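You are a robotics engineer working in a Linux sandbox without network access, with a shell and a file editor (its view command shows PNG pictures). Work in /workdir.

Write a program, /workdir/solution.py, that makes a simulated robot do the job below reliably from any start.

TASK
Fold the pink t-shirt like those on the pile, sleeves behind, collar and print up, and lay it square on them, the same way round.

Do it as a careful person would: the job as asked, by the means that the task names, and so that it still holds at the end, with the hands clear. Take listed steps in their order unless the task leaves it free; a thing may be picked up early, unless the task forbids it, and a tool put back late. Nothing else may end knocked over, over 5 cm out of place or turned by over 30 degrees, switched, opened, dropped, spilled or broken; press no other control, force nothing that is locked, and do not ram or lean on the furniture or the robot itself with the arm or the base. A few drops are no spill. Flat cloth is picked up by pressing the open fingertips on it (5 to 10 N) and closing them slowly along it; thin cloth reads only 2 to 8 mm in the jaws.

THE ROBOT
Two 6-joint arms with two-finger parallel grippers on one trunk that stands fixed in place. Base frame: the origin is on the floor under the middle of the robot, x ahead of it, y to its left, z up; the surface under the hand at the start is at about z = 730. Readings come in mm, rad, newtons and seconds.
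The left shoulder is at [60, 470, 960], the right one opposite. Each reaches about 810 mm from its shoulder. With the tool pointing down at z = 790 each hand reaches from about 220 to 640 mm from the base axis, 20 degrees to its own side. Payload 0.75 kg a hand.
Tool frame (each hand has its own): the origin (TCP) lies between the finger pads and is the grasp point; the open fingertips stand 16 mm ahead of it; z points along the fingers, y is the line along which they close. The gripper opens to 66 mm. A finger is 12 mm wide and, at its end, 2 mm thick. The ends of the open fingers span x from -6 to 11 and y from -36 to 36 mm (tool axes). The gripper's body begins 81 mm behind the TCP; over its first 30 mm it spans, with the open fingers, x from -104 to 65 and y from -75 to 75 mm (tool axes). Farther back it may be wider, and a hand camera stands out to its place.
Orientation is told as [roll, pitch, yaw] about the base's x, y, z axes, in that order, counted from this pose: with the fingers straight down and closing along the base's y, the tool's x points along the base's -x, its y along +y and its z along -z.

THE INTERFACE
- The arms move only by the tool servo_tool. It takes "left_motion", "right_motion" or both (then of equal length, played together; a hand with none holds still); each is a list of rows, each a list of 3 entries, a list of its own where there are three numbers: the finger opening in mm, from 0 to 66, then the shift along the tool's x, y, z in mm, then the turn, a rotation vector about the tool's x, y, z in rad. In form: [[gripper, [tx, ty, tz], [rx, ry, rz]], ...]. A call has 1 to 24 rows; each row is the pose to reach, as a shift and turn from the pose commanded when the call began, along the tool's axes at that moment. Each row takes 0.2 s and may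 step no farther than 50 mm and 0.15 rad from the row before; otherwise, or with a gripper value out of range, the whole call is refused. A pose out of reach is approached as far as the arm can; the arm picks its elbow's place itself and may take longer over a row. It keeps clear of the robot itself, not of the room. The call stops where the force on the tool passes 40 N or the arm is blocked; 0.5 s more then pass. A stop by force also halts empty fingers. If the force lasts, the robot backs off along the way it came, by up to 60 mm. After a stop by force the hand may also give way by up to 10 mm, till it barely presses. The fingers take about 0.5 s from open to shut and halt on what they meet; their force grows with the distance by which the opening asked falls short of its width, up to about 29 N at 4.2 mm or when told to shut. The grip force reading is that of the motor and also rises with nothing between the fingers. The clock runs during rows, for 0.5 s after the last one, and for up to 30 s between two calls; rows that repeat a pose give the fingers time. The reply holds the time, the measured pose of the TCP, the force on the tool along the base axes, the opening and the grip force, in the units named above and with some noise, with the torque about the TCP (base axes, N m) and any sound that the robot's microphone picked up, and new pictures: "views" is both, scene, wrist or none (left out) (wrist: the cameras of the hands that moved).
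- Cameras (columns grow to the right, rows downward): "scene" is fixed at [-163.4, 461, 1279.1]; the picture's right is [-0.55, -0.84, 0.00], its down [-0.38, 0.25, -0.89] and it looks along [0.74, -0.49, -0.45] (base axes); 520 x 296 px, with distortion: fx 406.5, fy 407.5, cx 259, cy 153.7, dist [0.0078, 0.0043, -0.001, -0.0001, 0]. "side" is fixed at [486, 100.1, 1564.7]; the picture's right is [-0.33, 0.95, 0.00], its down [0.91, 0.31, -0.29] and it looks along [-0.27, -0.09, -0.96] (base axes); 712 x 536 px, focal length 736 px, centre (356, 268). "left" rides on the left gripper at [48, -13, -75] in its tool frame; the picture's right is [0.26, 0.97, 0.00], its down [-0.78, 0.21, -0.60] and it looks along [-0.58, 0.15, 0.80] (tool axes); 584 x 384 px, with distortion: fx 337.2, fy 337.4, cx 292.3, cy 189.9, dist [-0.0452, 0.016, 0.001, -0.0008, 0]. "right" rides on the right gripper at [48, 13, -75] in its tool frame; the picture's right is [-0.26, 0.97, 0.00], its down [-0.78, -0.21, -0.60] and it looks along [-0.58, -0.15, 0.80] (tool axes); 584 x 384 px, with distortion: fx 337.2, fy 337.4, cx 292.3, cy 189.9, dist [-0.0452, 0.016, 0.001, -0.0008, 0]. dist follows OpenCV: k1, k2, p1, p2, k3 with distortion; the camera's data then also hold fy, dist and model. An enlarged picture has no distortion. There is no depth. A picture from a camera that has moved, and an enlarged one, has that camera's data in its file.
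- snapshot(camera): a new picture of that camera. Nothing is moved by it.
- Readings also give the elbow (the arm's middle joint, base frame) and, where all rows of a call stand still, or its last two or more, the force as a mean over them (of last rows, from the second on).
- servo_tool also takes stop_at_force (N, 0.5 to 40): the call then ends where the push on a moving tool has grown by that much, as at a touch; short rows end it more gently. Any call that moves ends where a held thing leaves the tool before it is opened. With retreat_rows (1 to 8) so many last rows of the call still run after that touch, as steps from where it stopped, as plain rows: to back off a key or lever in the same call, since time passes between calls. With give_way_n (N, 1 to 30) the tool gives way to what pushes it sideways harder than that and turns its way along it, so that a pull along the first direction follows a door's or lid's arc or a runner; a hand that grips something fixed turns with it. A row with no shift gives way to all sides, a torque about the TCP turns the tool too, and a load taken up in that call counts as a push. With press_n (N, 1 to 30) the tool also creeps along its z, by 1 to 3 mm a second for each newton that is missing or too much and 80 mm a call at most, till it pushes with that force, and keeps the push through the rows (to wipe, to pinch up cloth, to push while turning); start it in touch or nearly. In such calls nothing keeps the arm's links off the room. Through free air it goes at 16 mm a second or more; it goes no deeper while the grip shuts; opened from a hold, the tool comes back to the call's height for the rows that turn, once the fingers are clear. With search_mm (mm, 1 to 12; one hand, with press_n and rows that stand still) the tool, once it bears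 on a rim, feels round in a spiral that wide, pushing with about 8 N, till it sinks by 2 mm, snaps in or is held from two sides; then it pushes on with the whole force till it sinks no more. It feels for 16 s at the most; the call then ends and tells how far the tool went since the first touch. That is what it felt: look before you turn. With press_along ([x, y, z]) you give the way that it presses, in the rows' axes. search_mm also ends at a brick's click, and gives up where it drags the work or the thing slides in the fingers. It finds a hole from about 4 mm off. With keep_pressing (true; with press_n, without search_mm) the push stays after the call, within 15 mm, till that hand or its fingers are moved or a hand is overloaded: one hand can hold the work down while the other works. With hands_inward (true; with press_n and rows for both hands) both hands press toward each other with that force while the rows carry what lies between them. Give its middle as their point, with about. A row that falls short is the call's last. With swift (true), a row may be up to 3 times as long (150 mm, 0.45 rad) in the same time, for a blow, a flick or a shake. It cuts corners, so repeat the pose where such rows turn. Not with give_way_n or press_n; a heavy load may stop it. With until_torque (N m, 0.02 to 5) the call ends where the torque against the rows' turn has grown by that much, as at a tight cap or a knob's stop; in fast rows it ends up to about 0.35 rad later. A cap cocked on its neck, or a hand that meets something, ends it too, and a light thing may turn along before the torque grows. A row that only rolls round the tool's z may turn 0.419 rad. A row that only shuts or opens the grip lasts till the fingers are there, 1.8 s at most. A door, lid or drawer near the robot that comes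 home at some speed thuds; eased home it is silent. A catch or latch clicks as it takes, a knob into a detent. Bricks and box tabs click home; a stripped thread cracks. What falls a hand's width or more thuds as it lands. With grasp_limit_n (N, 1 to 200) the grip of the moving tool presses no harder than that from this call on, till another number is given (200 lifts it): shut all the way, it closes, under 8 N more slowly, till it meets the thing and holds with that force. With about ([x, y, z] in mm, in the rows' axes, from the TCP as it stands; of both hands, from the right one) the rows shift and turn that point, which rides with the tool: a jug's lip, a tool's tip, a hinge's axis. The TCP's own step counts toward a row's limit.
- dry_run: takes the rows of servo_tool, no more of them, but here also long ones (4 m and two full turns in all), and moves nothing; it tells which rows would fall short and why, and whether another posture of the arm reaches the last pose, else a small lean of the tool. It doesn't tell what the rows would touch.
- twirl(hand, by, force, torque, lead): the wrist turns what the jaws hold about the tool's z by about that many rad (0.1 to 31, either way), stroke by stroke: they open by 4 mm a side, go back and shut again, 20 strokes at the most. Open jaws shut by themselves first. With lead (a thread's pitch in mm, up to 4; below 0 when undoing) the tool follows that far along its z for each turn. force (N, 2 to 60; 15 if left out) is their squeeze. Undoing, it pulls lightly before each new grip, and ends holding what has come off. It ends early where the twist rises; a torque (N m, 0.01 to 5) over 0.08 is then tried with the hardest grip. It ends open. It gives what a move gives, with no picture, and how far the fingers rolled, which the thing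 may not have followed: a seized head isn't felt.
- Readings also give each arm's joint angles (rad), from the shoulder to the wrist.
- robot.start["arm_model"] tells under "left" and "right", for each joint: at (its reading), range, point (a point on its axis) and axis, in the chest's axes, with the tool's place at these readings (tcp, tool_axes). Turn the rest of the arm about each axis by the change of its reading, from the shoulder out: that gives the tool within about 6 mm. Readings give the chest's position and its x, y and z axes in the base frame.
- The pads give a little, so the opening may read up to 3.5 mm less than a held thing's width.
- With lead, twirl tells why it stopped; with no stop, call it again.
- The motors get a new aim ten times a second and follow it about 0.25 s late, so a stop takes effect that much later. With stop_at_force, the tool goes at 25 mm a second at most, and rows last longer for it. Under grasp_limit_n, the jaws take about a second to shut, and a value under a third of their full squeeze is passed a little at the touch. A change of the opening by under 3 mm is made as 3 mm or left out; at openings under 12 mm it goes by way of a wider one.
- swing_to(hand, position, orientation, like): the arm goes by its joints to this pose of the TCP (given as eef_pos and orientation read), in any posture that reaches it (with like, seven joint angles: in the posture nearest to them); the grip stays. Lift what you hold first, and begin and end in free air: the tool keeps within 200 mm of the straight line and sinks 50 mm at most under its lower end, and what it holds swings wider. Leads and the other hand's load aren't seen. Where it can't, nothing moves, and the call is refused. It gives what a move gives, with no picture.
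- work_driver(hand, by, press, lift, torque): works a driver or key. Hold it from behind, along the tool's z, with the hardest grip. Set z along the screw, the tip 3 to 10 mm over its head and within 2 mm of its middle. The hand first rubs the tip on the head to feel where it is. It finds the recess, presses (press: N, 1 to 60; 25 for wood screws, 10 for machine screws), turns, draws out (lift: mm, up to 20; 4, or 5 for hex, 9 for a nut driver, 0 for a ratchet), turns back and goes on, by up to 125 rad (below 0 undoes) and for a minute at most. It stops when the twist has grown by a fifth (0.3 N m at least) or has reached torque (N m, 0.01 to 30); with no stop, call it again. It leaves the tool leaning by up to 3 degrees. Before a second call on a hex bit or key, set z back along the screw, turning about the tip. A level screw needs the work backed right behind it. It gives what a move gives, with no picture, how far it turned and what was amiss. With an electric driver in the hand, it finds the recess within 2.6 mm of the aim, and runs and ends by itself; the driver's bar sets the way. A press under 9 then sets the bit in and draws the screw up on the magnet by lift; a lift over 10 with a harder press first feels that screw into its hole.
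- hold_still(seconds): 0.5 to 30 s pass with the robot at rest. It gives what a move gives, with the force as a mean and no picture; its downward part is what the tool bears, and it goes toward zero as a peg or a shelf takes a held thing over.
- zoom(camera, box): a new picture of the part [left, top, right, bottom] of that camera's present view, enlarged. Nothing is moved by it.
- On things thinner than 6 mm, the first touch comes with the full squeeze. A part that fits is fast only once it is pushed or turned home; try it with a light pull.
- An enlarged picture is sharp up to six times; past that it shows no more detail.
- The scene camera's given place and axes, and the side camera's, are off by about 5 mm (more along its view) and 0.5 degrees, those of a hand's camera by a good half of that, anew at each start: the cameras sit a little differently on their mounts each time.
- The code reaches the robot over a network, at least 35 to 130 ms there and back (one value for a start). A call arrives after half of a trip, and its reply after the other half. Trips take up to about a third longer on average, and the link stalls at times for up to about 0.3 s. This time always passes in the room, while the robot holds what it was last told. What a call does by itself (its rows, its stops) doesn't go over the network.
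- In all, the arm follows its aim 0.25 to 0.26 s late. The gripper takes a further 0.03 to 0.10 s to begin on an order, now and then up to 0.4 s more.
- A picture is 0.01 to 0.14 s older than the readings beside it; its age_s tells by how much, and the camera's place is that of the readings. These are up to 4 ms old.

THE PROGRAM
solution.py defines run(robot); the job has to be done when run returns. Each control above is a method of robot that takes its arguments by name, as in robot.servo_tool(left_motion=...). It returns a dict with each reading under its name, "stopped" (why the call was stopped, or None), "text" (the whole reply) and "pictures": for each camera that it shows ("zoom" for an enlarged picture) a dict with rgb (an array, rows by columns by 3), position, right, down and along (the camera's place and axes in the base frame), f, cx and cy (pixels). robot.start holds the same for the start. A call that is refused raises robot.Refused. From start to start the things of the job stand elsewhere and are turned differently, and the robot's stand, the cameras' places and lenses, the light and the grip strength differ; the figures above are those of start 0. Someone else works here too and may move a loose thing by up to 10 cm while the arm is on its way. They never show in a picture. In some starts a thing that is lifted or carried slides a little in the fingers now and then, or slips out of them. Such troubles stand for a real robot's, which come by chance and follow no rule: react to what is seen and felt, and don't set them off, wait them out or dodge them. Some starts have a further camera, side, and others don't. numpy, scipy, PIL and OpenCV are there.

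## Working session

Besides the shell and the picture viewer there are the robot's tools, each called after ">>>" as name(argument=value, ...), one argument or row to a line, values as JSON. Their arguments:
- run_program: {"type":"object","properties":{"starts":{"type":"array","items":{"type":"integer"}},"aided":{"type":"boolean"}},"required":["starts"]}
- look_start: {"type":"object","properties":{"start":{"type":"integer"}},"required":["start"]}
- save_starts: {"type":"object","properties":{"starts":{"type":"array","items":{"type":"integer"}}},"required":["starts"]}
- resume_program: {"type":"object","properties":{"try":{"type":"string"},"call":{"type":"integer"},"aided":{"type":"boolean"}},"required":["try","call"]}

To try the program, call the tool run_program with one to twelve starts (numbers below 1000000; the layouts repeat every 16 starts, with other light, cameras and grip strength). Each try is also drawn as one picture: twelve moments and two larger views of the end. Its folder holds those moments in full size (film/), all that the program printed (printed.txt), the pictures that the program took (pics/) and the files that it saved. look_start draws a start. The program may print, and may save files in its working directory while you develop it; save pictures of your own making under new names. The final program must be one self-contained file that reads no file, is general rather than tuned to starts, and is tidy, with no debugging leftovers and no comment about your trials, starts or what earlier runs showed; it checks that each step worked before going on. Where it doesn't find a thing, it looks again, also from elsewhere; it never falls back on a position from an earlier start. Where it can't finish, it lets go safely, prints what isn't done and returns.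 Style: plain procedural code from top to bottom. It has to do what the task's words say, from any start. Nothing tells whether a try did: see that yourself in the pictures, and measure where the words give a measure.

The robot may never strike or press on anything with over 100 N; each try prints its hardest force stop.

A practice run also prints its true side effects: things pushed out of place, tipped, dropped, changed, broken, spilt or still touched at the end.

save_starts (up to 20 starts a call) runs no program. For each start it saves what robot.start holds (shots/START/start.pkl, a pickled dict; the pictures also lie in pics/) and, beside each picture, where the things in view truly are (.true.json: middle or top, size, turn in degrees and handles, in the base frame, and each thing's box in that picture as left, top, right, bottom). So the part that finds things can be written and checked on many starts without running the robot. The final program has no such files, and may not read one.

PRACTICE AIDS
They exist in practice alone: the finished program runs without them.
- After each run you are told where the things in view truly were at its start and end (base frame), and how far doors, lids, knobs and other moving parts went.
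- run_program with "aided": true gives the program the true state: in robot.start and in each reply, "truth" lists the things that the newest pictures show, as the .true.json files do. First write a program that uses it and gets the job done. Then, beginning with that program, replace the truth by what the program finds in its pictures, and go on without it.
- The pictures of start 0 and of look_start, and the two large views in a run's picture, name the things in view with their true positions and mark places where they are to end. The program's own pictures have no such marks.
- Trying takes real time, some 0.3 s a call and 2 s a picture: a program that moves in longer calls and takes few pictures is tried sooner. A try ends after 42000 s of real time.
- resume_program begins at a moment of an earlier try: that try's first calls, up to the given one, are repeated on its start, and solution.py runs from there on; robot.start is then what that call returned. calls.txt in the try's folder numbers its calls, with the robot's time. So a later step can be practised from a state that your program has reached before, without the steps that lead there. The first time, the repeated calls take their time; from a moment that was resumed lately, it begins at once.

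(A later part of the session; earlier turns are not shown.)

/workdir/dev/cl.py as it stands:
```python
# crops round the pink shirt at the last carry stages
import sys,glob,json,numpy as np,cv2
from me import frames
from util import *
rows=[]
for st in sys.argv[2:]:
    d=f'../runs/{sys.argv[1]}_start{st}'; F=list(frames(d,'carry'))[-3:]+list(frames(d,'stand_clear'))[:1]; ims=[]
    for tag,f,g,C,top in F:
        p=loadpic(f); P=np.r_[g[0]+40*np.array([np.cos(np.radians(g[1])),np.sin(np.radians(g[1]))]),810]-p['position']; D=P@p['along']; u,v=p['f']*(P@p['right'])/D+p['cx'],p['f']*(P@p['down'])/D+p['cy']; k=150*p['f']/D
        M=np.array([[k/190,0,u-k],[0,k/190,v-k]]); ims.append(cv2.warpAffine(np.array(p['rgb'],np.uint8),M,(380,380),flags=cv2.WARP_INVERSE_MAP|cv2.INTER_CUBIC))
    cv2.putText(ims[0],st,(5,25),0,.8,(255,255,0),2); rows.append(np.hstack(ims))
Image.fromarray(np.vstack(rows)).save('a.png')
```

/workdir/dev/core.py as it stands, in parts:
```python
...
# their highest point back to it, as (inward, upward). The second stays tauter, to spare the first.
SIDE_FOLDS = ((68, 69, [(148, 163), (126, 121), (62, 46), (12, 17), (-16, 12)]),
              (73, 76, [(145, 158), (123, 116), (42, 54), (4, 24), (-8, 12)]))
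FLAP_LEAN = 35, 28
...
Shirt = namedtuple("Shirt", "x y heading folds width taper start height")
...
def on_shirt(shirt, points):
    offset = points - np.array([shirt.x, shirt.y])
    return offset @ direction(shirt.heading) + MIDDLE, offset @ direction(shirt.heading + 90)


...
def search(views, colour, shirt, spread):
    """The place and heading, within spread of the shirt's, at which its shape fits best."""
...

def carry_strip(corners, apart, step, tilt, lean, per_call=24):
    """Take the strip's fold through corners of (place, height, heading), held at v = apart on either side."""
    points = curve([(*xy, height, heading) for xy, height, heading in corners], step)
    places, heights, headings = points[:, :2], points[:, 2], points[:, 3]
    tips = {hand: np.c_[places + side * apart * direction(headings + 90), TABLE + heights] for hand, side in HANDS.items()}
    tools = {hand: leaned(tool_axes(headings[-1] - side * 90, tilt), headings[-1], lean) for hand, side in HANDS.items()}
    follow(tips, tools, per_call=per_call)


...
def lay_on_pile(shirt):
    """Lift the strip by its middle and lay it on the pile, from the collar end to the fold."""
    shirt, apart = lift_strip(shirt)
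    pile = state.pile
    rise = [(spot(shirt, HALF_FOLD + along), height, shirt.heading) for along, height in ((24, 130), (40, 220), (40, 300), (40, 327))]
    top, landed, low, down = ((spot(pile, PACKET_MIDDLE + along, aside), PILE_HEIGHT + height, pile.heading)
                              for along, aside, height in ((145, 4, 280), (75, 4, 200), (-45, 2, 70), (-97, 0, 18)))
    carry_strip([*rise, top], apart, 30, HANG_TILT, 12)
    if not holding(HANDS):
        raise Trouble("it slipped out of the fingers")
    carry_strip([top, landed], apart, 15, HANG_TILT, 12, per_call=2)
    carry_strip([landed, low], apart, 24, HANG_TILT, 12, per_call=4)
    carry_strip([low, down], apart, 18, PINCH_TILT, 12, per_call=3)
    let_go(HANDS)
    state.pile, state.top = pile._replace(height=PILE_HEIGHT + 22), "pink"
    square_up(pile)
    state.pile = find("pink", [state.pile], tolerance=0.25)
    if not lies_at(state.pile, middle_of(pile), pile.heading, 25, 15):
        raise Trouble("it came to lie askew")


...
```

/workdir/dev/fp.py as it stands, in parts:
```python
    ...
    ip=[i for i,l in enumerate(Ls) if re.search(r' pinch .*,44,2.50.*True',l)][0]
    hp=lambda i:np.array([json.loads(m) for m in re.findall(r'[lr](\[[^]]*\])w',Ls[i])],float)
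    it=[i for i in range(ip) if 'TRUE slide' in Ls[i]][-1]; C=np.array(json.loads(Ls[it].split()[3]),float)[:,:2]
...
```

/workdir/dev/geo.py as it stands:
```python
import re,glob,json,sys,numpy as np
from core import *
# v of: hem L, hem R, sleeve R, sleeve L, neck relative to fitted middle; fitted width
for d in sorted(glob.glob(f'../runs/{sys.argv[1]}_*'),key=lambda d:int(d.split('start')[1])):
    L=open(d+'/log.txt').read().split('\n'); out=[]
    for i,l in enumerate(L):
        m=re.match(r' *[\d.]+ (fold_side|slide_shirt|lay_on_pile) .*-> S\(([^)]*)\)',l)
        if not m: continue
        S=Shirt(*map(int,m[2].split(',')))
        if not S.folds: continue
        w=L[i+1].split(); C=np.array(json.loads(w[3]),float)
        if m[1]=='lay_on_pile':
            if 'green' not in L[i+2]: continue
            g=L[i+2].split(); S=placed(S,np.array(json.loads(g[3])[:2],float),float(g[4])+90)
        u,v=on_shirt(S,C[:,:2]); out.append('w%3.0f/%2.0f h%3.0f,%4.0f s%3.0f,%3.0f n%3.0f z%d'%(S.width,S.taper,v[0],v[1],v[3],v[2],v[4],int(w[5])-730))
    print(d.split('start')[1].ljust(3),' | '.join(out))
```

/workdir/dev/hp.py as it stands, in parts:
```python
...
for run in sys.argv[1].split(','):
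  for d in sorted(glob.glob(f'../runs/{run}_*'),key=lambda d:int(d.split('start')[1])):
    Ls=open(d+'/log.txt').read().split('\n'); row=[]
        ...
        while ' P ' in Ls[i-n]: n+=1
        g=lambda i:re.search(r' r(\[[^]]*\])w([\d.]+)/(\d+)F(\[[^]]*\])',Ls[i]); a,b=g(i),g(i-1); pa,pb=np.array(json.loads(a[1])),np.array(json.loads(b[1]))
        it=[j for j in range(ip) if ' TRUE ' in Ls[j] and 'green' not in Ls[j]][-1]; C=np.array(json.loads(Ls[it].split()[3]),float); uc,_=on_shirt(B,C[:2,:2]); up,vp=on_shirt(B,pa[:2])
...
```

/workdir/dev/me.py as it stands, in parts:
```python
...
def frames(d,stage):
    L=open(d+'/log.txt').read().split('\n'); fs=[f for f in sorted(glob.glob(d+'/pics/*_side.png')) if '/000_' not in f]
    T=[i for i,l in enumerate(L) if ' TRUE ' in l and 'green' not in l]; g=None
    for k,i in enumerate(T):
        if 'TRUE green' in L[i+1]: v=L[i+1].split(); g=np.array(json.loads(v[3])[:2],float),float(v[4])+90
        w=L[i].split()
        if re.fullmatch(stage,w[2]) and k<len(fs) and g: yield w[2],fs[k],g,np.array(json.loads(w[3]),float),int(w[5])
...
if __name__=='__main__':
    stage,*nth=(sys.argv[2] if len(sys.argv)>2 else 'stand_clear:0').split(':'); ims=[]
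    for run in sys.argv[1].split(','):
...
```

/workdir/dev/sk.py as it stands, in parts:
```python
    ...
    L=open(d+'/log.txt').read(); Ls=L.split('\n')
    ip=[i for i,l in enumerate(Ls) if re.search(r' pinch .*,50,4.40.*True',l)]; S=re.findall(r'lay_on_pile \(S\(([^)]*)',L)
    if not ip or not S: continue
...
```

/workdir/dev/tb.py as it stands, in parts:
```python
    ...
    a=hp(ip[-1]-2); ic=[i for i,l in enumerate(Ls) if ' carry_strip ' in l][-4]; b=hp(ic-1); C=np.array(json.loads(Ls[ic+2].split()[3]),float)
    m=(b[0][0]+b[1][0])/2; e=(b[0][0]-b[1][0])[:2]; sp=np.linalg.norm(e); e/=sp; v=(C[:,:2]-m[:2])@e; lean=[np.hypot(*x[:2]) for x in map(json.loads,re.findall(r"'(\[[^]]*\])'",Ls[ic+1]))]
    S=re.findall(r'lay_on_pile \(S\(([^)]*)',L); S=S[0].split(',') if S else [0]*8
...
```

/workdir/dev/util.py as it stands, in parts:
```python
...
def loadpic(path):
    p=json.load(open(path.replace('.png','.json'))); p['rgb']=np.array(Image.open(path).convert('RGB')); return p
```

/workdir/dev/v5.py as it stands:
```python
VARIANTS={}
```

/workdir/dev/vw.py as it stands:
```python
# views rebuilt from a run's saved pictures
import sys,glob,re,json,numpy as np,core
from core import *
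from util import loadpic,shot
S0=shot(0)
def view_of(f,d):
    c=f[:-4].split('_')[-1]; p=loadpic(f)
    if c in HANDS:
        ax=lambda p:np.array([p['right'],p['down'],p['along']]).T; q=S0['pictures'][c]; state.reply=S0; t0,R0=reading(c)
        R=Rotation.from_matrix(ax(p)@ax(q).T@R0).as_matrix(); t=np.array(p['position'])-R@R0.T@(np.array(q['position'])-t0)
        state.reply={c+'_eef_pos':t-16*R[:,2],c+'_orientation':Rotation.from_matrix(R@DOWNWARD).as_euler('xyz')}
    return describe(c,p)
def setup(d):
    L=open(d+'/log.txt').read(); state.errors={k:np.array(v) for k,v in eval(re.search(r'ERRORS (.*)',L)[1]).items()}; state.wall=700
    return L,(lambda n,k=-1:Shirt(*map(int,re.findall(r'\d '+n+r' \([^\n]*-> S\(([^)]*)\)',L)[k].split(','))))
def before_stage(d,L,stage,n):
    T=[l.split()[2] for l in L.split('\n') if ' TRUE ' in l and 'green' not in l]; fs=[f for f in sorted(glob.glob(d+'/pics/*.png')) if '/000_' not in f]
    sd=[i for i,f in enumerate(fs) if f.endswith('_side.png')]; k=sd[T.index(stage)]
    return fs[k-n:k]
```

>>> run_program(
  starts=[83,91,92,95,62,75,96,97,98,104,105,106],
  aided=true,
)

```text
start 83: the program ran to its end; ended at 187 s after 159 calls; force stops 0; side effects: none; picture: runs/048_start83/film.png
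truly, at the start (base frame, mm): stencilled pink t-shirt middle [424.0, 12.0, 732.0], its own corners (two of the hem, then the upper outer ends) [[192.0, 177.0, 732.0], [194.0, -156.0, 732.0], [540.0, -239.0, 733.0], [537.0, 265.0, 733.0]], the middle of its top edge [627.0, 13.0, 732.0], 100% lying open
truly, at the end (base frame, mm): stencilled pink t-shirt middle [433.0, -429.0, 789.0], its own corners (two of the hem, then the upper outer ends) [[513.0, -439.0, 780.0], [473.0, -476.0, 778.0], [509.0, -414.0, 794.0], [441.0, -473.0, 799.0]], the middle of its top edge [547.0, -469.0, 782.0], 27% lying open; folded green t-shirt middle [451.0, -436.0, 761.0], turned -107.0 degrees; folded yellow t-shirt middle [461.0, -435.0, 740.0], turned -110.0 degrees; shut orange tin middle [258.0, -708.0, 740.0], turned -110.0 degrees
L 3 {}
t 186.9

start 91: the program ran to its end; ended at 198 s after 178 calls; force stops 0; side effects: none; picture: runs/048_start91/film.png
truly, at the start (base frame, mm): stencilled pink t-shirt middle [464.0, -64.0, 732.0], its own corners (two of the hem, then the upper outer ends) [[233.0, 103.0, 732.0], [232.0, -230.0, 732.0], [578.0, -317.0, 733.0], [579.0, 188.0, 733.0]], the middle of its top edge [667.0, -64.0, 732.0], 100% lying open; folded green t-shirt middle [453.0, -518.0, 761.0], turned -89.0 degrees; folded yellow t-shirt middle [463.0, -514.0, 740.0], turned -92.0 degrees
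truly, at the end (base frame, mm): stencilled pink t-shirt middle [445.0, -512.0, 786.0], its own corners (two of the hem, then the upper outer ends) [[507.0, -499.0, 774.0], [515.0, -557.0, 775.0], [521.0, -481.0, 785.0], [501.0, -522.0, 772.0]], the middle of its top edge [564.0, -518.0, 773.0], 29% lying open; folded green t-shirt middle [452.0, -511.0, 761.0], turned -89.0 degrees; folded yellow t-shirt middle [463.0, -509.0, 740.0], turned -92.0 degrees
L 11 {}
t 197.5

start 92: the program ran to its end; ended at 199 s after 179 calls; force stops 0; side effects: none; picture: runs/048_start92/film.png
truly, at the start (base frame, mm): stencilled pink t-shirt middle [481.0, 138.0, 732.0], its own corners (two of the hem, then the upper outer ends) [[270.0, 330.0, 732.0], [232.0, -1.0, 732.0], [567.0, -125.0, 733.0], [623.0, 376.0, 733.0]], the middle of its top edge [683.0, 116.0, 732.0], 100% lying open; folded green t-shirt middle [540.0, -391.0, 761.0], turned -115.0 degrees
truly, at the end (base frame, mm): stencilled pink t-shirt middle [547.0, -408.0, 788.0], its own corners (two of the hem, then the upper outer ends) [[618.0, -382.0, 776.0], [602.0, -464.0, 788.0], [603.0, -373.0, 793.0], [607.0, -452.0, 774.0]], the middle of its top edge [664.0, -439.0, 773.0], 28% lying open; folded green t-shirt middle [560.0, -411.0, 761.0], turned -98.0 degrees; folded yellow t-shirt middle [561.0, -410.0, 740.0], turned -98.0 degrees; shut orange tin middle [358.0, -658.0, 740.0], turned -110.0 degrees
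L 12 {}
t 198.5

start 95: the program ran to its end; ended at 193 s after 163 calls; force stops 0; side effects: none; picture: runs/048_start95/film.png
truly, at the start (base frame, mm): stencilled pink t-shirt middle [453.0, 49.0, 732.0], its own corners (two of the hem, then the upper outer ends) [[213.0, 203.0, 732.0], [231.0, -130.0, 732.0], [582.0, -196.0, 733.0], [554.0, 308.0, 733.0]], the middle of its top edge [656.0, 61.0, 732.0], 100% lying open; folded green t-shirt middle [433.0, -476.0, 761.0], turned -78.0 degrees
truly, at the end (base frame, mm): stencilled pink t-shirt middle [441.0, -466.0, 786.0], its own corners (two of the hem, then the upper outer ends) [[496.0, -397.0, 775.0], [520.0, -493.0, 782.0], [485.0, -412.0, 799.0], [517.0, -474.0, 773.0]], the middle of its top edge [555.0, -460.0, 773.0], 29% lying open; folded green t-shirt middle [449.0, -460.0, 761.0], turned -76.0 degrees; folded yellow t-shirt middle [462.0, -450.0, 740.0], turned -81.0 degrees; shut orange tin middle [308.0, -708.0, 740.0], turned -110.0 degrees
L 15 {}
t 192.5

start 62: the program ran to its end; ended at 184 s after 165 calls; force stops 0; side effects: none; picture: runs/048_start62/film.png
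truly, at the start (base frame, mm): stencilled pink t-shirt middle [449.0, -34.0, 732.0], its own corners (two of the hem, then the upper outer ends) [[225.0, 142.0, 732.0], [211.0, -191.0, 732.0], [553.0, -291.0, 733.0], [574.0, 213.0, 733.0]], the middle of its top edge [652.0, -43.0, 732.0], 100% lying open; folded green t-shirt middle [383.0, -454.0, 761.0], turned -99.0 degrees; folded yellow t-shirt middle [393.0, -457.0, 740.0], turned -101.0 degrees
truly, at the end (base frame, mm): stencilled pink t-shirt middle [377.0, -453.0, 786.0], its own corners (two of the hem, then the upper outer ends) [[461.0, -445.0, 775.0], [423.0, -517.0, 777.0], [453.0, -431.0, 787.0], [433.0, -500.0, 773.0]], the middle of its top edge [495.0, -467.0, 773.0], 28% lying open; folded green t-shirt middle [392.0, -461.0, 761.0], turned -99.0 degrees; folded yellow t-shirt middle [404.0, -463.0, 740.0], turned -102.0 degrees
L 14 {}
t 183.5

start 75: the program ran to its end; ended at 200 s after 178 calls; force stops 0; side effects: none; picture: runs/048_start75/film.png
truly, at the start (base frame, mm): stencilled pink t-shirt middle [464.0, -64.0, 732.0], its own corners (two of the hem, then the upper outer ends) [[233.0, 103.0, 732.0], [232.0, -230.0, 732.0], [579.0, -316.0, 733.0], [579.0, 188.0, 733.0]], the middle of its top edge [667.0, -64.0, 732.0], 100% lying open; folded green t-shirt middle [453.0, -517.0, 761.0], turned -89.0 degrees; folded yellow t-shirt middle [463.0, -514.0, 740.0], turned -92.0 degrees
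truly, at the end (base frame, mm): stencilled pink t-shirt middle [435.0, -510.0, 788.0], its own corners (two of the hem, then the upper outer ends) [[505.0, -504.0, 777.0], [483.0, -530.0, 779.0], [498.0, -459.0, 789.0], [477.0, -520.0, 773.0]], the middle of its top edge [552.0, -528.0, 773.0], 27% lying open; folded green t-shirt middle [447.0, -510.0, 761.0], turned -91.0 degrees; folded yellow t-shirt middle [457.0, -509.0, 740.0], turned -92.0 degrees
L 11 {}
t 199.7

start 96: the program ran to its end; ended at 176 s after 161 calls; force stops 0; side effects: none; picture: runs/048_start96/film.png
truly, at the start (base frame, mm): stencilled pink t-shirt middle [451.0, 90.0, 732.0], its own corners (two of the hem, then the upper outer ends) [[248.0, 291.0, 732.0], [196.0, -38.0, 732.0], [525.0, -177.0, 733.0], [604.0, 321.0, 733.0]], the middle of its top edge [651.0, 58.0, 732.0], 100% lying open; folded green t-shirt middle [438.0, -336.0, 761.0], turned -99.0 degrees; folded yellow t-shirt middle [447.0, -339.0, 740.0], turned -101.0 degrees
truly, at the end (base frame, mm): stencilled pink t-shirt middle [407.0, -333.0, 787.0], its own corners (two of the hem, then the upper outer ends) [[477.0, -273.0, 778.0], [469.0, -361.0, 781.0], [480.0, -302.0, 778.0], [457.0, -326.0, 773.0]], the middle of its top edge [532.0, -352.0, 773.0], 30% lying open; folded green t-shirt middle [422.0, -334.0, 761.0], turned -93.0 degrees; folded yellow t-shirt middle [432.0, -335.0, 740.0], turned -97.0 degrees; shut orange tin middle [308.0, -608.0, 740.0], turned -110.0 degrees; shut green tin middle [357.0, -675.0, 740.0], turned -85.0 degrees; shut purple tin middle [250.0, -670.0, 740.0], turned -78.0 degrees
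L 0 {}
t 176.0

start 97: the program ran to its end; ended at 174 s after 159 calls; force stops 0; side effects: none; picture: runs/048_start97/film.png
truly, at the start (base frame, mm): stencilled pink t-shirt middle [463.0, 142.0, 732.0], its own corners (two of the hem, then the upper outer ends) [[226.0, 301.0, 732.0], [237.0, -32.0, 732.0], [586.0, -106.0, 733.0], [569.0, 398.0, 733.0]], the middle of its top edge [666.0, 149.0, 732.0], 100% lying open; folded green t-shirt middle [475.0, -313.0, 761.0], turned -61.0 degrees; folded yellow t-shirt middle [481.0, -309.0, 740.0], turned -64.0 degrees
truly, at the end (base frame, mm): stencilled pink t-shirt middle [462.0, -312.0, 787.0], its own corners (two of the hem, then the upper outer ends) [[490.0, -249.0, 781.0], [537.0, -291.0, 773.0], [487.0, -251.0, 796.0], [502.0, -273.0, 773.0]], the middle of its top edge [569.0, -260.0, 773.0], 29% lying open; folded green t-shirt middle [481.0, -303.0, 761.0], turned -58.0 degrees; folded yellow t-shirt middle [487.0, -296.0, 740.0], turned -61.0 degrees; shut orange tin middle [358.0, -608.0, 740.0], turned -110.0 degrees; shut purple tin middle [300.0, -670.0, 740.0], turned -78.0 degrees; shut green tin middle [407.0, -675.0, 740.0], turned -85.0 degrees
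L 1 {}
t 174.2

start 98: the program ran to its end; ended at 182 s after 161 calls; force stops 0; side effects: none; picture: runs/048_start98/film.png
truly, at the start (base frame, mm): stencilled pink t-shirt middle [446.0, -35.0, 732.0], its own corners (two of the hem, then the upper outer ends) [[213.0, 130.0, 732.0], [216.0, -203.0, 732.0], [563.0, -286.0, 733.0], [559.0, 218.0, 733.0]], the middle of its top edge [649.0, -34.0, 732.0], 100% lying open; folded green t-shirt middle [422.0, -545.0, 761.0], turned -60.0 degrees; folded yellow t-shirt middle [428.0, -540.0, 740.0], turned -62.0 degrees
truly, at the end (base frame, mm): stencilled pink t-shirt middle [422.0, -536.0, 788.0], its own corners (two of the hem, then the upper outer ends) [[480.0, -482.0, 777.0], [524.0, -554.0, 778.0], [451.0, -471.0, 795.0], [456.0, -522.0, 777.0]], the middle of its top edge [522.0, -469.0, 773.0], 27% lying open; folded green t-shirt middle [442.0, -528.0, 761.0], turned -60.0 degrees; folded yellow t-shirt middle [449.0, -523.0, 740.0], turned -63.0 degrees
L 2 {}
t 182.2

start 104: the program ran to its end; ended at 202 s after 175 calls; force stops 0; side effects: none; picture: runs/048_start104/film.png
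truly, at the start (base frame, mm): stencilled pink t-shirt middle [417.0, -122.0, 732.0], its own corners (two of the hem, then the upper outer ends) [[180.0, 37.0, 732.0], [191.0, -295.0, 732.0], [540.0, -370.0, 733.0], [522.0, 134.0, 732.0]], the middle of its top edge [620.0, -115.0, 732.0], 100% lying open; folded green t-shirt middle [430.0, -580.0, 761.0], turned -84.0 degrees; folded yellow t-shirt middle [442.0, -571.0, 740.0], turned -87.0 degrees
truly, at the end (base frame, mm): stencilled pink t-shirt middle [437.0, -558.0, 789.0], its own corners (two of the hem, then the upper outer ends) [[503.0, -524.0, 773.0], [510.0, -549.0, 778.0], [494.0, -524.0, 791.0], [501.0, -605.0, 787.0]], the middle of its top edge [546.0, -560.0, 773.0], 25% lying open; folded green t-shirt middle [456.0, -562.0, 761.0], turned -85.0 degrees; folded yellow t-shirt middle [468.0, -554.0, 740.0], turned -87.0 degrees
L 8 {}
t 201.8

start 105: the program ran to its end; ended at 183 s after 159 calls; force stops 0; side effects: none; picture: runs/048_start105/film.png
truly, at the start (base frame, mm): stencilled pink t-shirt middle [440.0, 121.0, 732.0], its own corners (two of the hem, then the upper outer ends) [[242.0, 326.0, 732.0], [183.0, -2.0, 732.0], [508.0, -147.0, 733.0], [598.0, 349.0, 733.0]], the middle of its top edge [640.0, 85.0, 732.0], 100% lying open; folded green t-shirt middle [496.0, -423.0, 761.0], turned -115.0 degrees; folded yellow t-shirt middle [505.0, -418.0, 740.0], turned -118.0 degrees
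truly, at the end (base frame, mm): stencilled pink t-shirt middle [478.0, -424.0, 786.0], its own corners (two of the hem, then the upper outer ends) [[553.0, -395.0, 775.0], [542.0, -464.0, 779.0], [550.0, -408.0, 794.0], [548.0, -450.0, 779.0]], the middle of its top edge [585.0, -451.0, 773.0], 29% lying open; folded green t-shirt middle [489.0, -435.0, 761.0], turned -101.0 degrees; folded yellow t-shirt middle [501.0, -435.0, 740.0], turned -104.0 degrees; shut orange tin middle [308.0, -658.0, 740.0], turned -110.0 degrees
L 9 {}
t 183.0

start 106: the program ran to its end; ended at 178 s after 159 calls; force stops 0; side effects: none; picture: runs/048_start106/film.png
truly, at the start (base frame, mm): stencilled pink t-shirt middle [424.0, 167.0, 732.0], its own corners (two of the hem, then the upper outer ends) [[194.0, 335.0, 732.0], [191.0, 2.0, 732.0], [537.0, -86.0, 733.0], [541.0, 418.0, 733.0]], the middle of its top edge [627.0, 166.0, 732.0], 100% lying open; folded green t-shirt middle [399.0, -294.0, 761.0], turned -107.0 degrees; folded yellow t-shirt middle [408.0, -292.0, 740.0], turned -110.0 degrees
truly, at the end (base frame, mm): stencilled pink t-shirt middle [388.0, -288.0, 787.0], its own corners (two of the hem, then the upper outer ends) [[457.0, -272.0, 775.0], [458.0, -366.0, 783.0], [456.0, -272.0, 790.0], [448.0, -335.0, 773.0]], the middle of its top edge [496.0, -326.0, 773.0], 28% lying open; folded green t-shirt middle [401.0, -293.0, 761.0], turned -102.0 degrees; folded yellow t-shirt middle [411.0, -295.0, 740.0], turned -105.0 degrees; shut orange tin middle [308.0, -608.0, 740.0], turned -110.0 degrees; shut green tin middle [357.0, -675.0, 740.0], turned -85.0 degrees; shut purple tin middle [250.0, -670.0, 740.0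], turned -78.0 degrees
L 10 {}
t 178.3
```

```bash
cd /workdir/dev; rm -f a.png; cp core.py core_048.py; python3 me.py 048 | cut -c1-130; python3 geo.py 048; python3 hp.py 048
```

```text
048_62  size 204x232 w 171/183/203 edges L+12 R +4 N -0 F +4 out 14, 6 fill 0.85 neck 101,  9 h41 
048_75  size 180x243 w 159/169/179 edges L-10 R +0 N +8 F +6 out  6, 4 fill 0.88 neck 105,-17 h39 
048_83  size 181x230 w 174/174/180 edges L -4 R -4 N +6 F -4 out  5, 1 fill 0.87 neck 101, -3 h46 CUT 
048_91  size 205x235 w 172/188/205 edges L +8 R +8 N -4 F+10 out 12, 4 fill 0.86 neck 112, -8 h36 
048_92  size 188x239 w 163/180/187 edges L -8 R +6 N -2 F+12 out  2, 6 fill 0.88 neck 105,-13 h40 
048_95  size 213x241 w 174/196/213 edges L+12 R+12 N +4 F +8 out 14, 4 fill 0.84 neck 101,-25 h36 
048_96  size 205x246 w 173/186/202 edges L +6 R+10 N +4 F+14 out 10, 9 fill 0.85 neck 110,-13 h41 
048_97  size 144x232 w 130/132/134 edges L-14 R-32 N+18 F-14 out  5, 7 fill 0.51 neck  97,-10 h45 CUT 
048_98  size 179x237 w 162/170/179 edges L -8 R -2 N+10 F -2 out  3, 7 fill 0.90 neck  99, 11 h43 CUT 
048_104  size 183x226 w 163/170/183 edges L -2 R -4 N +2 F -4 out  5, 8 fill 0.88 neck  88, -4 h46 
048_105  size 201x229 w 179/189/199 edges L+12 R +0 N +2 F -2 out  8, 3 fill 0.89 neck  97,  3 h36 CUT 
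048_106  size 203x234 w 171/185/202 edges L +8 R +6 N+10 F -6 out 11, 7 fill 0.84 neck 100,-13 h42 
62  w 79/ 1 h 33,-170 s-58,-258 n -8 z22 | w 82/ 1 h 20, -24 s-68, 40 n  4 z27 | w 81/-1 h  8, -21 s-65, 39 n -1 z24 | w 84/15 h 26, -51 s-33, 39 n  9 z83
75  w 78/-7 h 28,-171 s-72,-268 n-21 z20 | w 80/-1 h 18, -18 s-74, 40 n -3 z26 | w 81/-4 h 22, -10 s-76, 38 n -9 z22 | w 82/10 h  7, -19 s-10, 52 n-17 z81
83  w 81/ 2 h 20,-174 s-64,-262 n-12 z21 | w 84/ 0 h 19, -24 s-70, 39 n -2 z31 | w 86/-1 h 20, -19 s-69, 40 n -5 z26 | w 84/ 7 h 16, -32 s-38, 38 n -3 z88
91  w 78/ 1 h 22,-172 s-59,-257 n -9 z23 | w 86/ 7 h 18, -22 s-61, 46 n -0 z24 | w 87/ 6 h 17, -13 s-55, 50 n -0 z21 | w 85/19 h 13, -46 s-11, 30 n -8 z78
92  w 78/ 0 h 29,-170 s-57,-260 n-15 z25 | w 83/-5 h 29, -35 s-71, 25 n -4 z29 | w 82/-5 h 18, -34 s-74, 20 n-10 z25 | w 82/18 h 36, -46 s-34, 43 n-13 z82
95  w 78/ 2 h 17,-179 s-64,-264 n-16 z23 | w 80/ 1 h 12, -21 s-78, 26 n-10 z30 | w 82/ 2 h -1, -15 s-75, 29 n -9 z22 | w 81/24 h 51, -48 s-29, 39 n-25 z78
96  w 75/-1 h 24,-167 s 36,-256 n -8 z23 | w 80/ 0 h 25, -10 s 41, 48 n  2 z27 | w 81/ 2 h 19,  -8 s 35, 42 n -6 z24 | w 87/16 h 64, -25 s 10, 35 n-13 z83
97  w 80/ 4 h 34,-175 s 10,-255 n -6 z25 | w 82/-6 h 36, -29 s -8, 44 n-11 z31 | w 84/-3 h 21, -31 s -8, 45 n-12 z26 | w 83/25 h 41, -19 s 14, 41 n-10 z87
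98  w 78/-3 h 32,-173 s-52,-257 n-10 z22 | w 81/-4 h 26, -34 s-67, 39 n  2 z33 | w 80/-6 h 25, -23 s-63, 36 n -5 z26 | w 90/-4 h 20, -64 s -3, 44 n 11 z85
104 w 75/-7 h 38,-172 s-64,-265 n-20 z22 | w 78/ 4 h 24, -18 s-70, 14 n -2 z31 | w 79/ 2 h  8,  -4 s-69, 13 n -5 z28 | w 78/21 h 33,   8 s-46, 34 n -4 z88
105 w 82/ 2 h 19,-177 s-60,-259 n -9 z22 | w 87/ 0 h 20, -31 s-66, 42 n -1 z24 | w 87/ 0 h 22, -26 s-62, 46 n  1 z22 | w 92/10 h 52, -18 s -4, 37 n  3 z78
106 w 77/ 3 h 21,-170 s-61,-257 n-10 z26 | w 80/ 3 h  4, -22 s-73, 46 n  6 z29 | w 82/ 2 h -6, -22 s-81, 37 n -9 z24 | w 77/37 h 33, -58 s-32, 32 n-13 z84
[ 3.9 21.9 11.4  8.   2.4  2.8 17.9 38.5 52.   3.6 23.   8.7  8.2  2.5  3.7 17.2 22.4 57.9]
[ 0.7 11.9  2.4  0.8  3.   0.4  2.3  8.5  6.   0.4 10.6  2.1  0.4  3.8  0.5  5.1  7.7  4.8]
[ 0.2 -0.2  0.4 -0.  -0.  -0.4  0.2  1.  -0.6  0.5 -0.4  0.3  0.4 -0.  -0.1 -0.  -0.1 -0.2]
[ 0.  -0.2  0.2 -0.7 -0.5  0.5 -0.3 -0.1 -0.1 -0.2 -0.2 -0.5 -0.5 -0.5 -0.1 -0.   1.  -0.7]
```

View /workdir/dev/a.png

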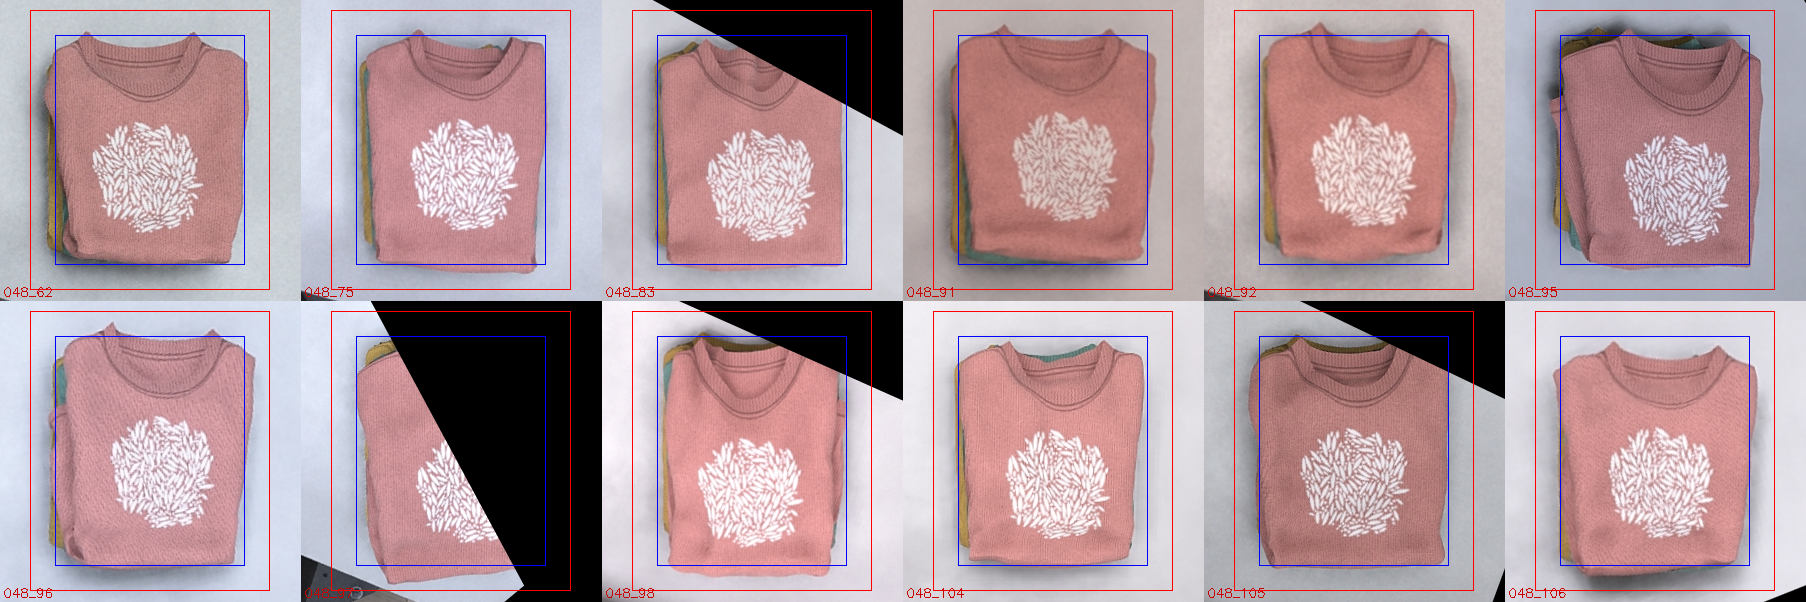

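```bash
cd /workdir/dev; cat > fl.py <<'E'
from vw import *
import me,pickle,os
from util import loadpic
def edges(f,g,z=788):
    p=loadpic(f); a=np.radians(g[1]); E=np.array([[np.cos(a),np.sin(a)],[-np.sin(a),np.cos(a)]])
    U,V=np.meshgrid(np.arange(150,-151,-1.),np.arange(150,-151,-1.),indexing='ij'); P=np.dstack([g[0]+np.dstack([U,V])@E,0*U+z])-p['position']
    D=P@p['along']; X,Y=p['f']*(P@p['right'])/D+p['cx'],p['f']*(P@p['down'])/D+p['cy']
    im=cv2.remap(np.array(p['rgb'],np.uint8),X.astype('f4'),Y.astype('f4'),cv2.INTER_LINEAR); ok=im.sum(2)>0
    r=cv2.GaussianBlur(im.astype('f4'),(0,0),1)+4; red,yel=np.log(r[...,0]/r[...,1]),np.log(r[...,1]/r[...,2]); rim=ok&((abs(U)>142)|(abs(V)>142))
    red-=np.median(red[rim]); yel-=np.median(yel[rim]); m=(red-1.3*np.maximum(yel-.04,0)>.15)&ok
    lab,n=ndimage.label(m); m=ndimage.binary_fill_holes(lab==1+np.argmax(np.bincount(lab.ravel())[1:])); bad=ndimage.binary_dilation(~ok,iterations=3)
    return np.array([(V[150-u][m[150-u]].max(),V[150-u][m[150-u]].min()) if m[150-u].any() and not (m[150-u]&bad[150-u]).any() else (np.nan,np.nan) for u in (-85,-40,0,40,78)])
R=[];N=[]
for run in sys.argv[1].split(','):
  for d in sorted(glob.glob(f'../runs/{run}_*'),key=lambda d:int(d.split('start')[1])):
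    L=open(d+'/log.txt').read(); Ls=L.split('\n')
    ip=[i for i,l in enumerate(Ls) if re.search(r' pinch .*,50,4.40.*True',l)]; S=re.findall(r'lay_on_pile \(S\(([^)]*)',L)
    if not ip or not S: continue
    ip=ip[-1]; S=Shirt(*map(int,S[0].split(','))); hp=lambda i:np.array([json.loads(m) for m in re.findall(r'[lr](\[[^]]*\])w',Ls[i])],float)
    w=np.array(re.findall(r'w([\d.]+)/(\d+)',Ls[ip-1]),float); th=w[:,0]-.05*np.maximum(25-w[:,1],0)
    it=[i for i in range(ip) if ' TRUE ' in Ls[i] and 'green' not in Ls[i]][-1]; C0=np.array(json.loads(Ls[it].split()[3]),float); u0,v0=on_shirt(S,C0[:,:2]); up,vp=on_shirt(S,hp(ip-2)[:,:2])
    ic=[i for i,l in enumerate(Ls) if ' carry_strip ' in l][-4]; b=hp(ic-1); C=np.array(json.loads(Ls[ic+2].split()[3]),float); m=b.mean(0); e=(b[0]-b[1])[:2]; ap=np.linalg.norm(e); e/=ap; v=(C[:,:2]-m[:2])@e
    ln=np.array([json.loads(x) for x in re.findall(r"'(\[[^]]*\])'",Ls[ic+1])],float); tl=np.hypot(ln[:,0],ln[:,1])
    tag,f,g,CE,top=list(me.frames(d,'stand_clear'))[0]; E=edges(f,g)
    R.append([E[4,0]-E[4,1],E[0,0]-E[0,1],E[4].mean(),E[0].mean(),top-772,S.width,S.taper,*th,w[:,1].mean(),vp[0]-vp[1],ap-(vp[0]-vp[1]),*tl,v0[3],v0[2],v[3],v[2],v[0],v[1],v[4],up.mean(),S.heading,b[:,2].mean()-C[4,2]]); N.append(d[-12:].replace('start',''))
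R=np.array(R); names='Wsh Wnear csh cnear h w taper thL thR grip pinchap dap tiltL tiltR sL0 sR0 sLtop sRtop hLtop hRtop ntop upinch head hang'.split()
pickle.dump((R,names,N),open('fl.pkl','wb')); ok=~np.isnan(R).any(1); c=np.corrcoef(R[ok].T); print(ok.sum(),len(R))
for k,n in enumerate(names): print('%8s %6.1f %5.1f  rWsh %5.2f rWnear %5.2f rh %5.2f'%(n,np.nanmean(R[:,k]),np.nanstd(R[:,k]),c[0,k],c[1,k],c[4,k]))
E
python3 fl.py 038,042,043,044,048
```

```text
48 59
     Wsh  189.0   8.3  rWsh  1.00 rWnear  0.24 rh -0.34
   Wnear  177.9  12.6  rWsh  0.24 rWnear  1.00 rh -0.27
     csh   -2.6   6.3  rWsh  0.21 rWnear  0.09 rh -0.03
   cnear    0.6   6.4  rWsh -0.08 rWnear  0.28 rh  0.10
       h   39.4   3.3  rWsh -0.34 rWnear -0.27 rh  1.00
       w   87.3   3.8  rWsh  0.24 rWnear  0.85 rh -0.38
   taper   -4.4   3.5  rWsh  0.48 rWnear -0.06 rh -0.12
     thL    6.0   0.4  rWsh  0.11 rWnear -0.03 rh  0.08
     thR    6.0   0.4  rWsh  0.12 rWnear -0.20 rh  0.11
    grip   21.6   7.1  rWsh -0.07 rWnear  0.30 rh -0.11
 pinchap   80.0   4.8  rWsh  0.26 rWnear  0.68 rh -0.47
     dap   18.9   2.7  rWsh  0.05 rWnear  0.06 rh -0.03
   tiltL   52.1   2.5  rWsh  0.43 rWnear -0.03 rh -0.16
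   tiltR   56.3   0.6  rWsh -0.02 rWnear  0.21 rh  0.00
     sL0  -42.9  30.9  rWsh  0.09 rWnear  0.33 rh -0.18
     sR0   39.1  10.4  rWsh  0.36 rWnear  0.40 rh -0.31
   sLtop  -17.5  17.0  rWsh -0.09 rWnear  0.54 rh -0.20
   sRtop   30.4  12.1  rWsh -0.14 rWnear -0.26 rh  0.04
   hLtop   36.4  17.1  rWsh  0.23 rWnear  0.45 rh  0.00
   hRtop  -26.2  14.1  rWsh -0.28 rWnear -0.04 rh  0.15
    ntop  -12.4  14.1  rWsh -0.05 rWnear -0.16 rh  0.17
  upinch  213.3   1.3  rWsh  0.13 rWnear  0.05 rh -0.06
    head    8.8   1.2  rWsh -0.13 rWnear -0.31 rh  0.11
    hang  207.5   4.8  rWsh  0.10 rWnear -0.17 rh -0.08
```

```bash
cd /workdir/dev; python3 - <<'E'
import pickle,numpy as np
R,names,N=pickle.load(open('fl.pkl','rb')); np.set_printoptions(linewidth=220,suppress=True)
print(names)
for b in ('038','042','043','044','048'):
    k=[i for i,n in enumerate(N) if b in n]; print(b,np.nanmean(R[k],0).round(0).astype(int))
E
grep -h "  lean" ../runs/048_start9[156]/log.txt | cut -c1-80; rm -f a.png; python3 cl.py 048 95 96 62
```

```text
['Wsh', 'Wnear', 'csh', 'cnear', 'h', 'w', 'taper', 'thL', 'thR', 'grip', 'pinchap', 'dap', 'tiltL', 'tiltR', 'sL0', 'sR0', 'sLtop', 'sRtop', 'hLtop', 'hRtop', 'ntop', 'upinch', 'head', 'hang']
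038 [184 181  -1   2  42  87  -6   6   6  21  79  19  51  56 -50  37 -13  34  36 -26 -10 213   9 208]
042 [194 178  -2  -1  37  88  -4   6   6  20  81  18  54  56 -35  37 -20  22  33 -30 -16 213   9 206]
043 [188 183  -6  -1  38  89  -6   6   6  25  82  19  53  57 -30  43 -16  32  38 -27 -18 214   9 208]
044 [190 186  -2   1  38  90  -6   6   6  24  83  19  51  56 -43  43 -15  32  49 -25  -8 213   9 206]
048 [190 165  -3   1  41  83   0   6   6  19  76  18  52  56 -55  36 -24  33  27 -24 -10 214   9 209]
137.6   lean ['[-38,-10,0,-80]', '[39,5,0,103]']
141.7   lean ['[-44,-25,0,-77]', '[55,5,0,117]']
146.6   lean ['[-44,-25,0,-76]', '[50,7,0,115]']
150.5   lean ['[-38,-20,0,-75]', '[50,7,0,115]']
153.1   lean ['[-30,-13,0,-72]', '[38,1,0,113]']
136.4   lean ['[-39,-9,0,-82]', '[39,4,0,101]']
140.6   lean ['[-48,-26,0,-76]', '[56,3,0,116]']
146.0   lean ['[-45,-24,0,-77]', '[50,7,0,114]']
149.9   lean ['[-38,-19,0,-76]', '[50,6,0,115]']
152.6   lean ['[-31,-13,0,-73]', '[38,1,0,112]']
123.3   lean ['[-39,-8,0,-83]', '[39,4,0,100]']
127.8   lean ['[-49,-24,0,-77]', '[56,6,0,114]']
132.8   lean ['[-44,-23,0,-78]', '[50,6,0,113]']
136.7   lean ['[-35,-22,0,-80]', '[50,5,0,113]']
139.3   lean ['[-31,-12,0,-74]', '[38,0,0,111]']
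```

View /workdir/dev/a.png

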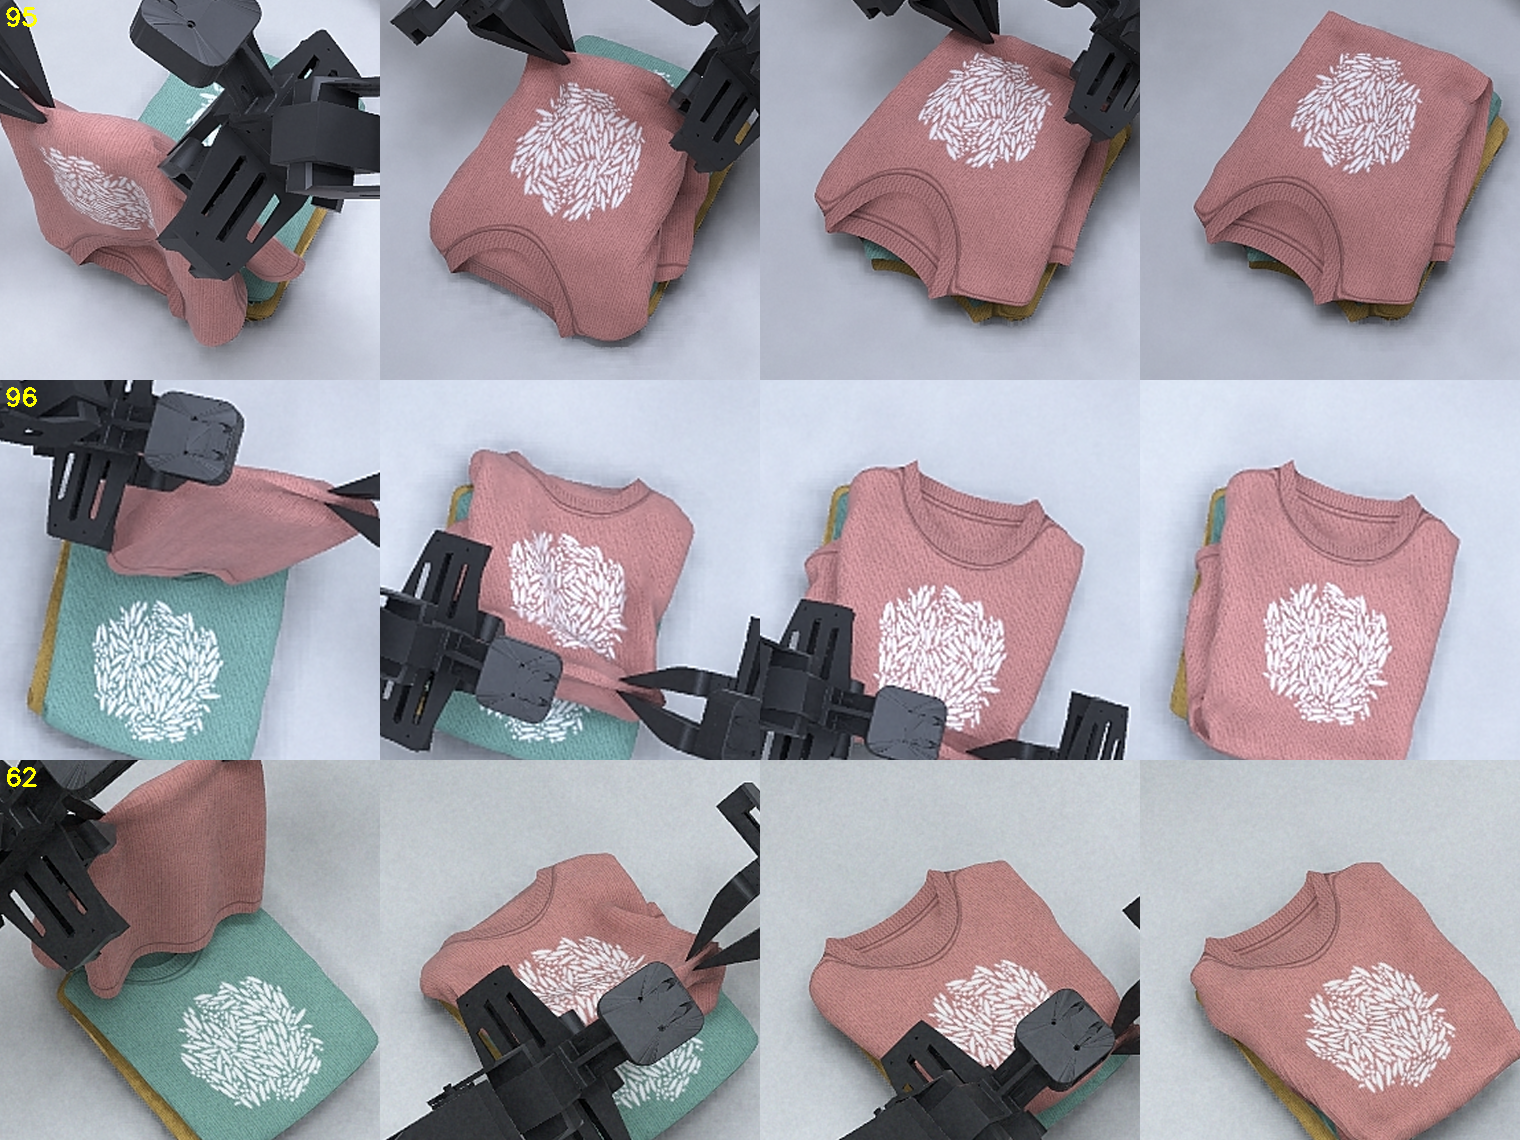

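```bash
cd /workdir/dev; python3 - <<'E'
s=open('core.py').read()
s=s.replace("SIDE_FOLDS = ((68, 69,","SIDE_FOLDS = ((70, 68,").replace("              (73, 76, [","              (77, 75, [")
s=s.replace("((145, 4, 280), (75, 4, 200), (-45, 2, 70), (-97, 0, 18))","((142, 3, 280), (72, 3, 200), (-48, 2, 70), (-97, 0, 18))")
open('core.py','w').write(s)
E
cat core.py tail.py v5.py > ../solution.py; rm -rf ../runs/038_*/pics ../runs/039* ../runs/040* ../runs/041*
```

```text
(no output)
```

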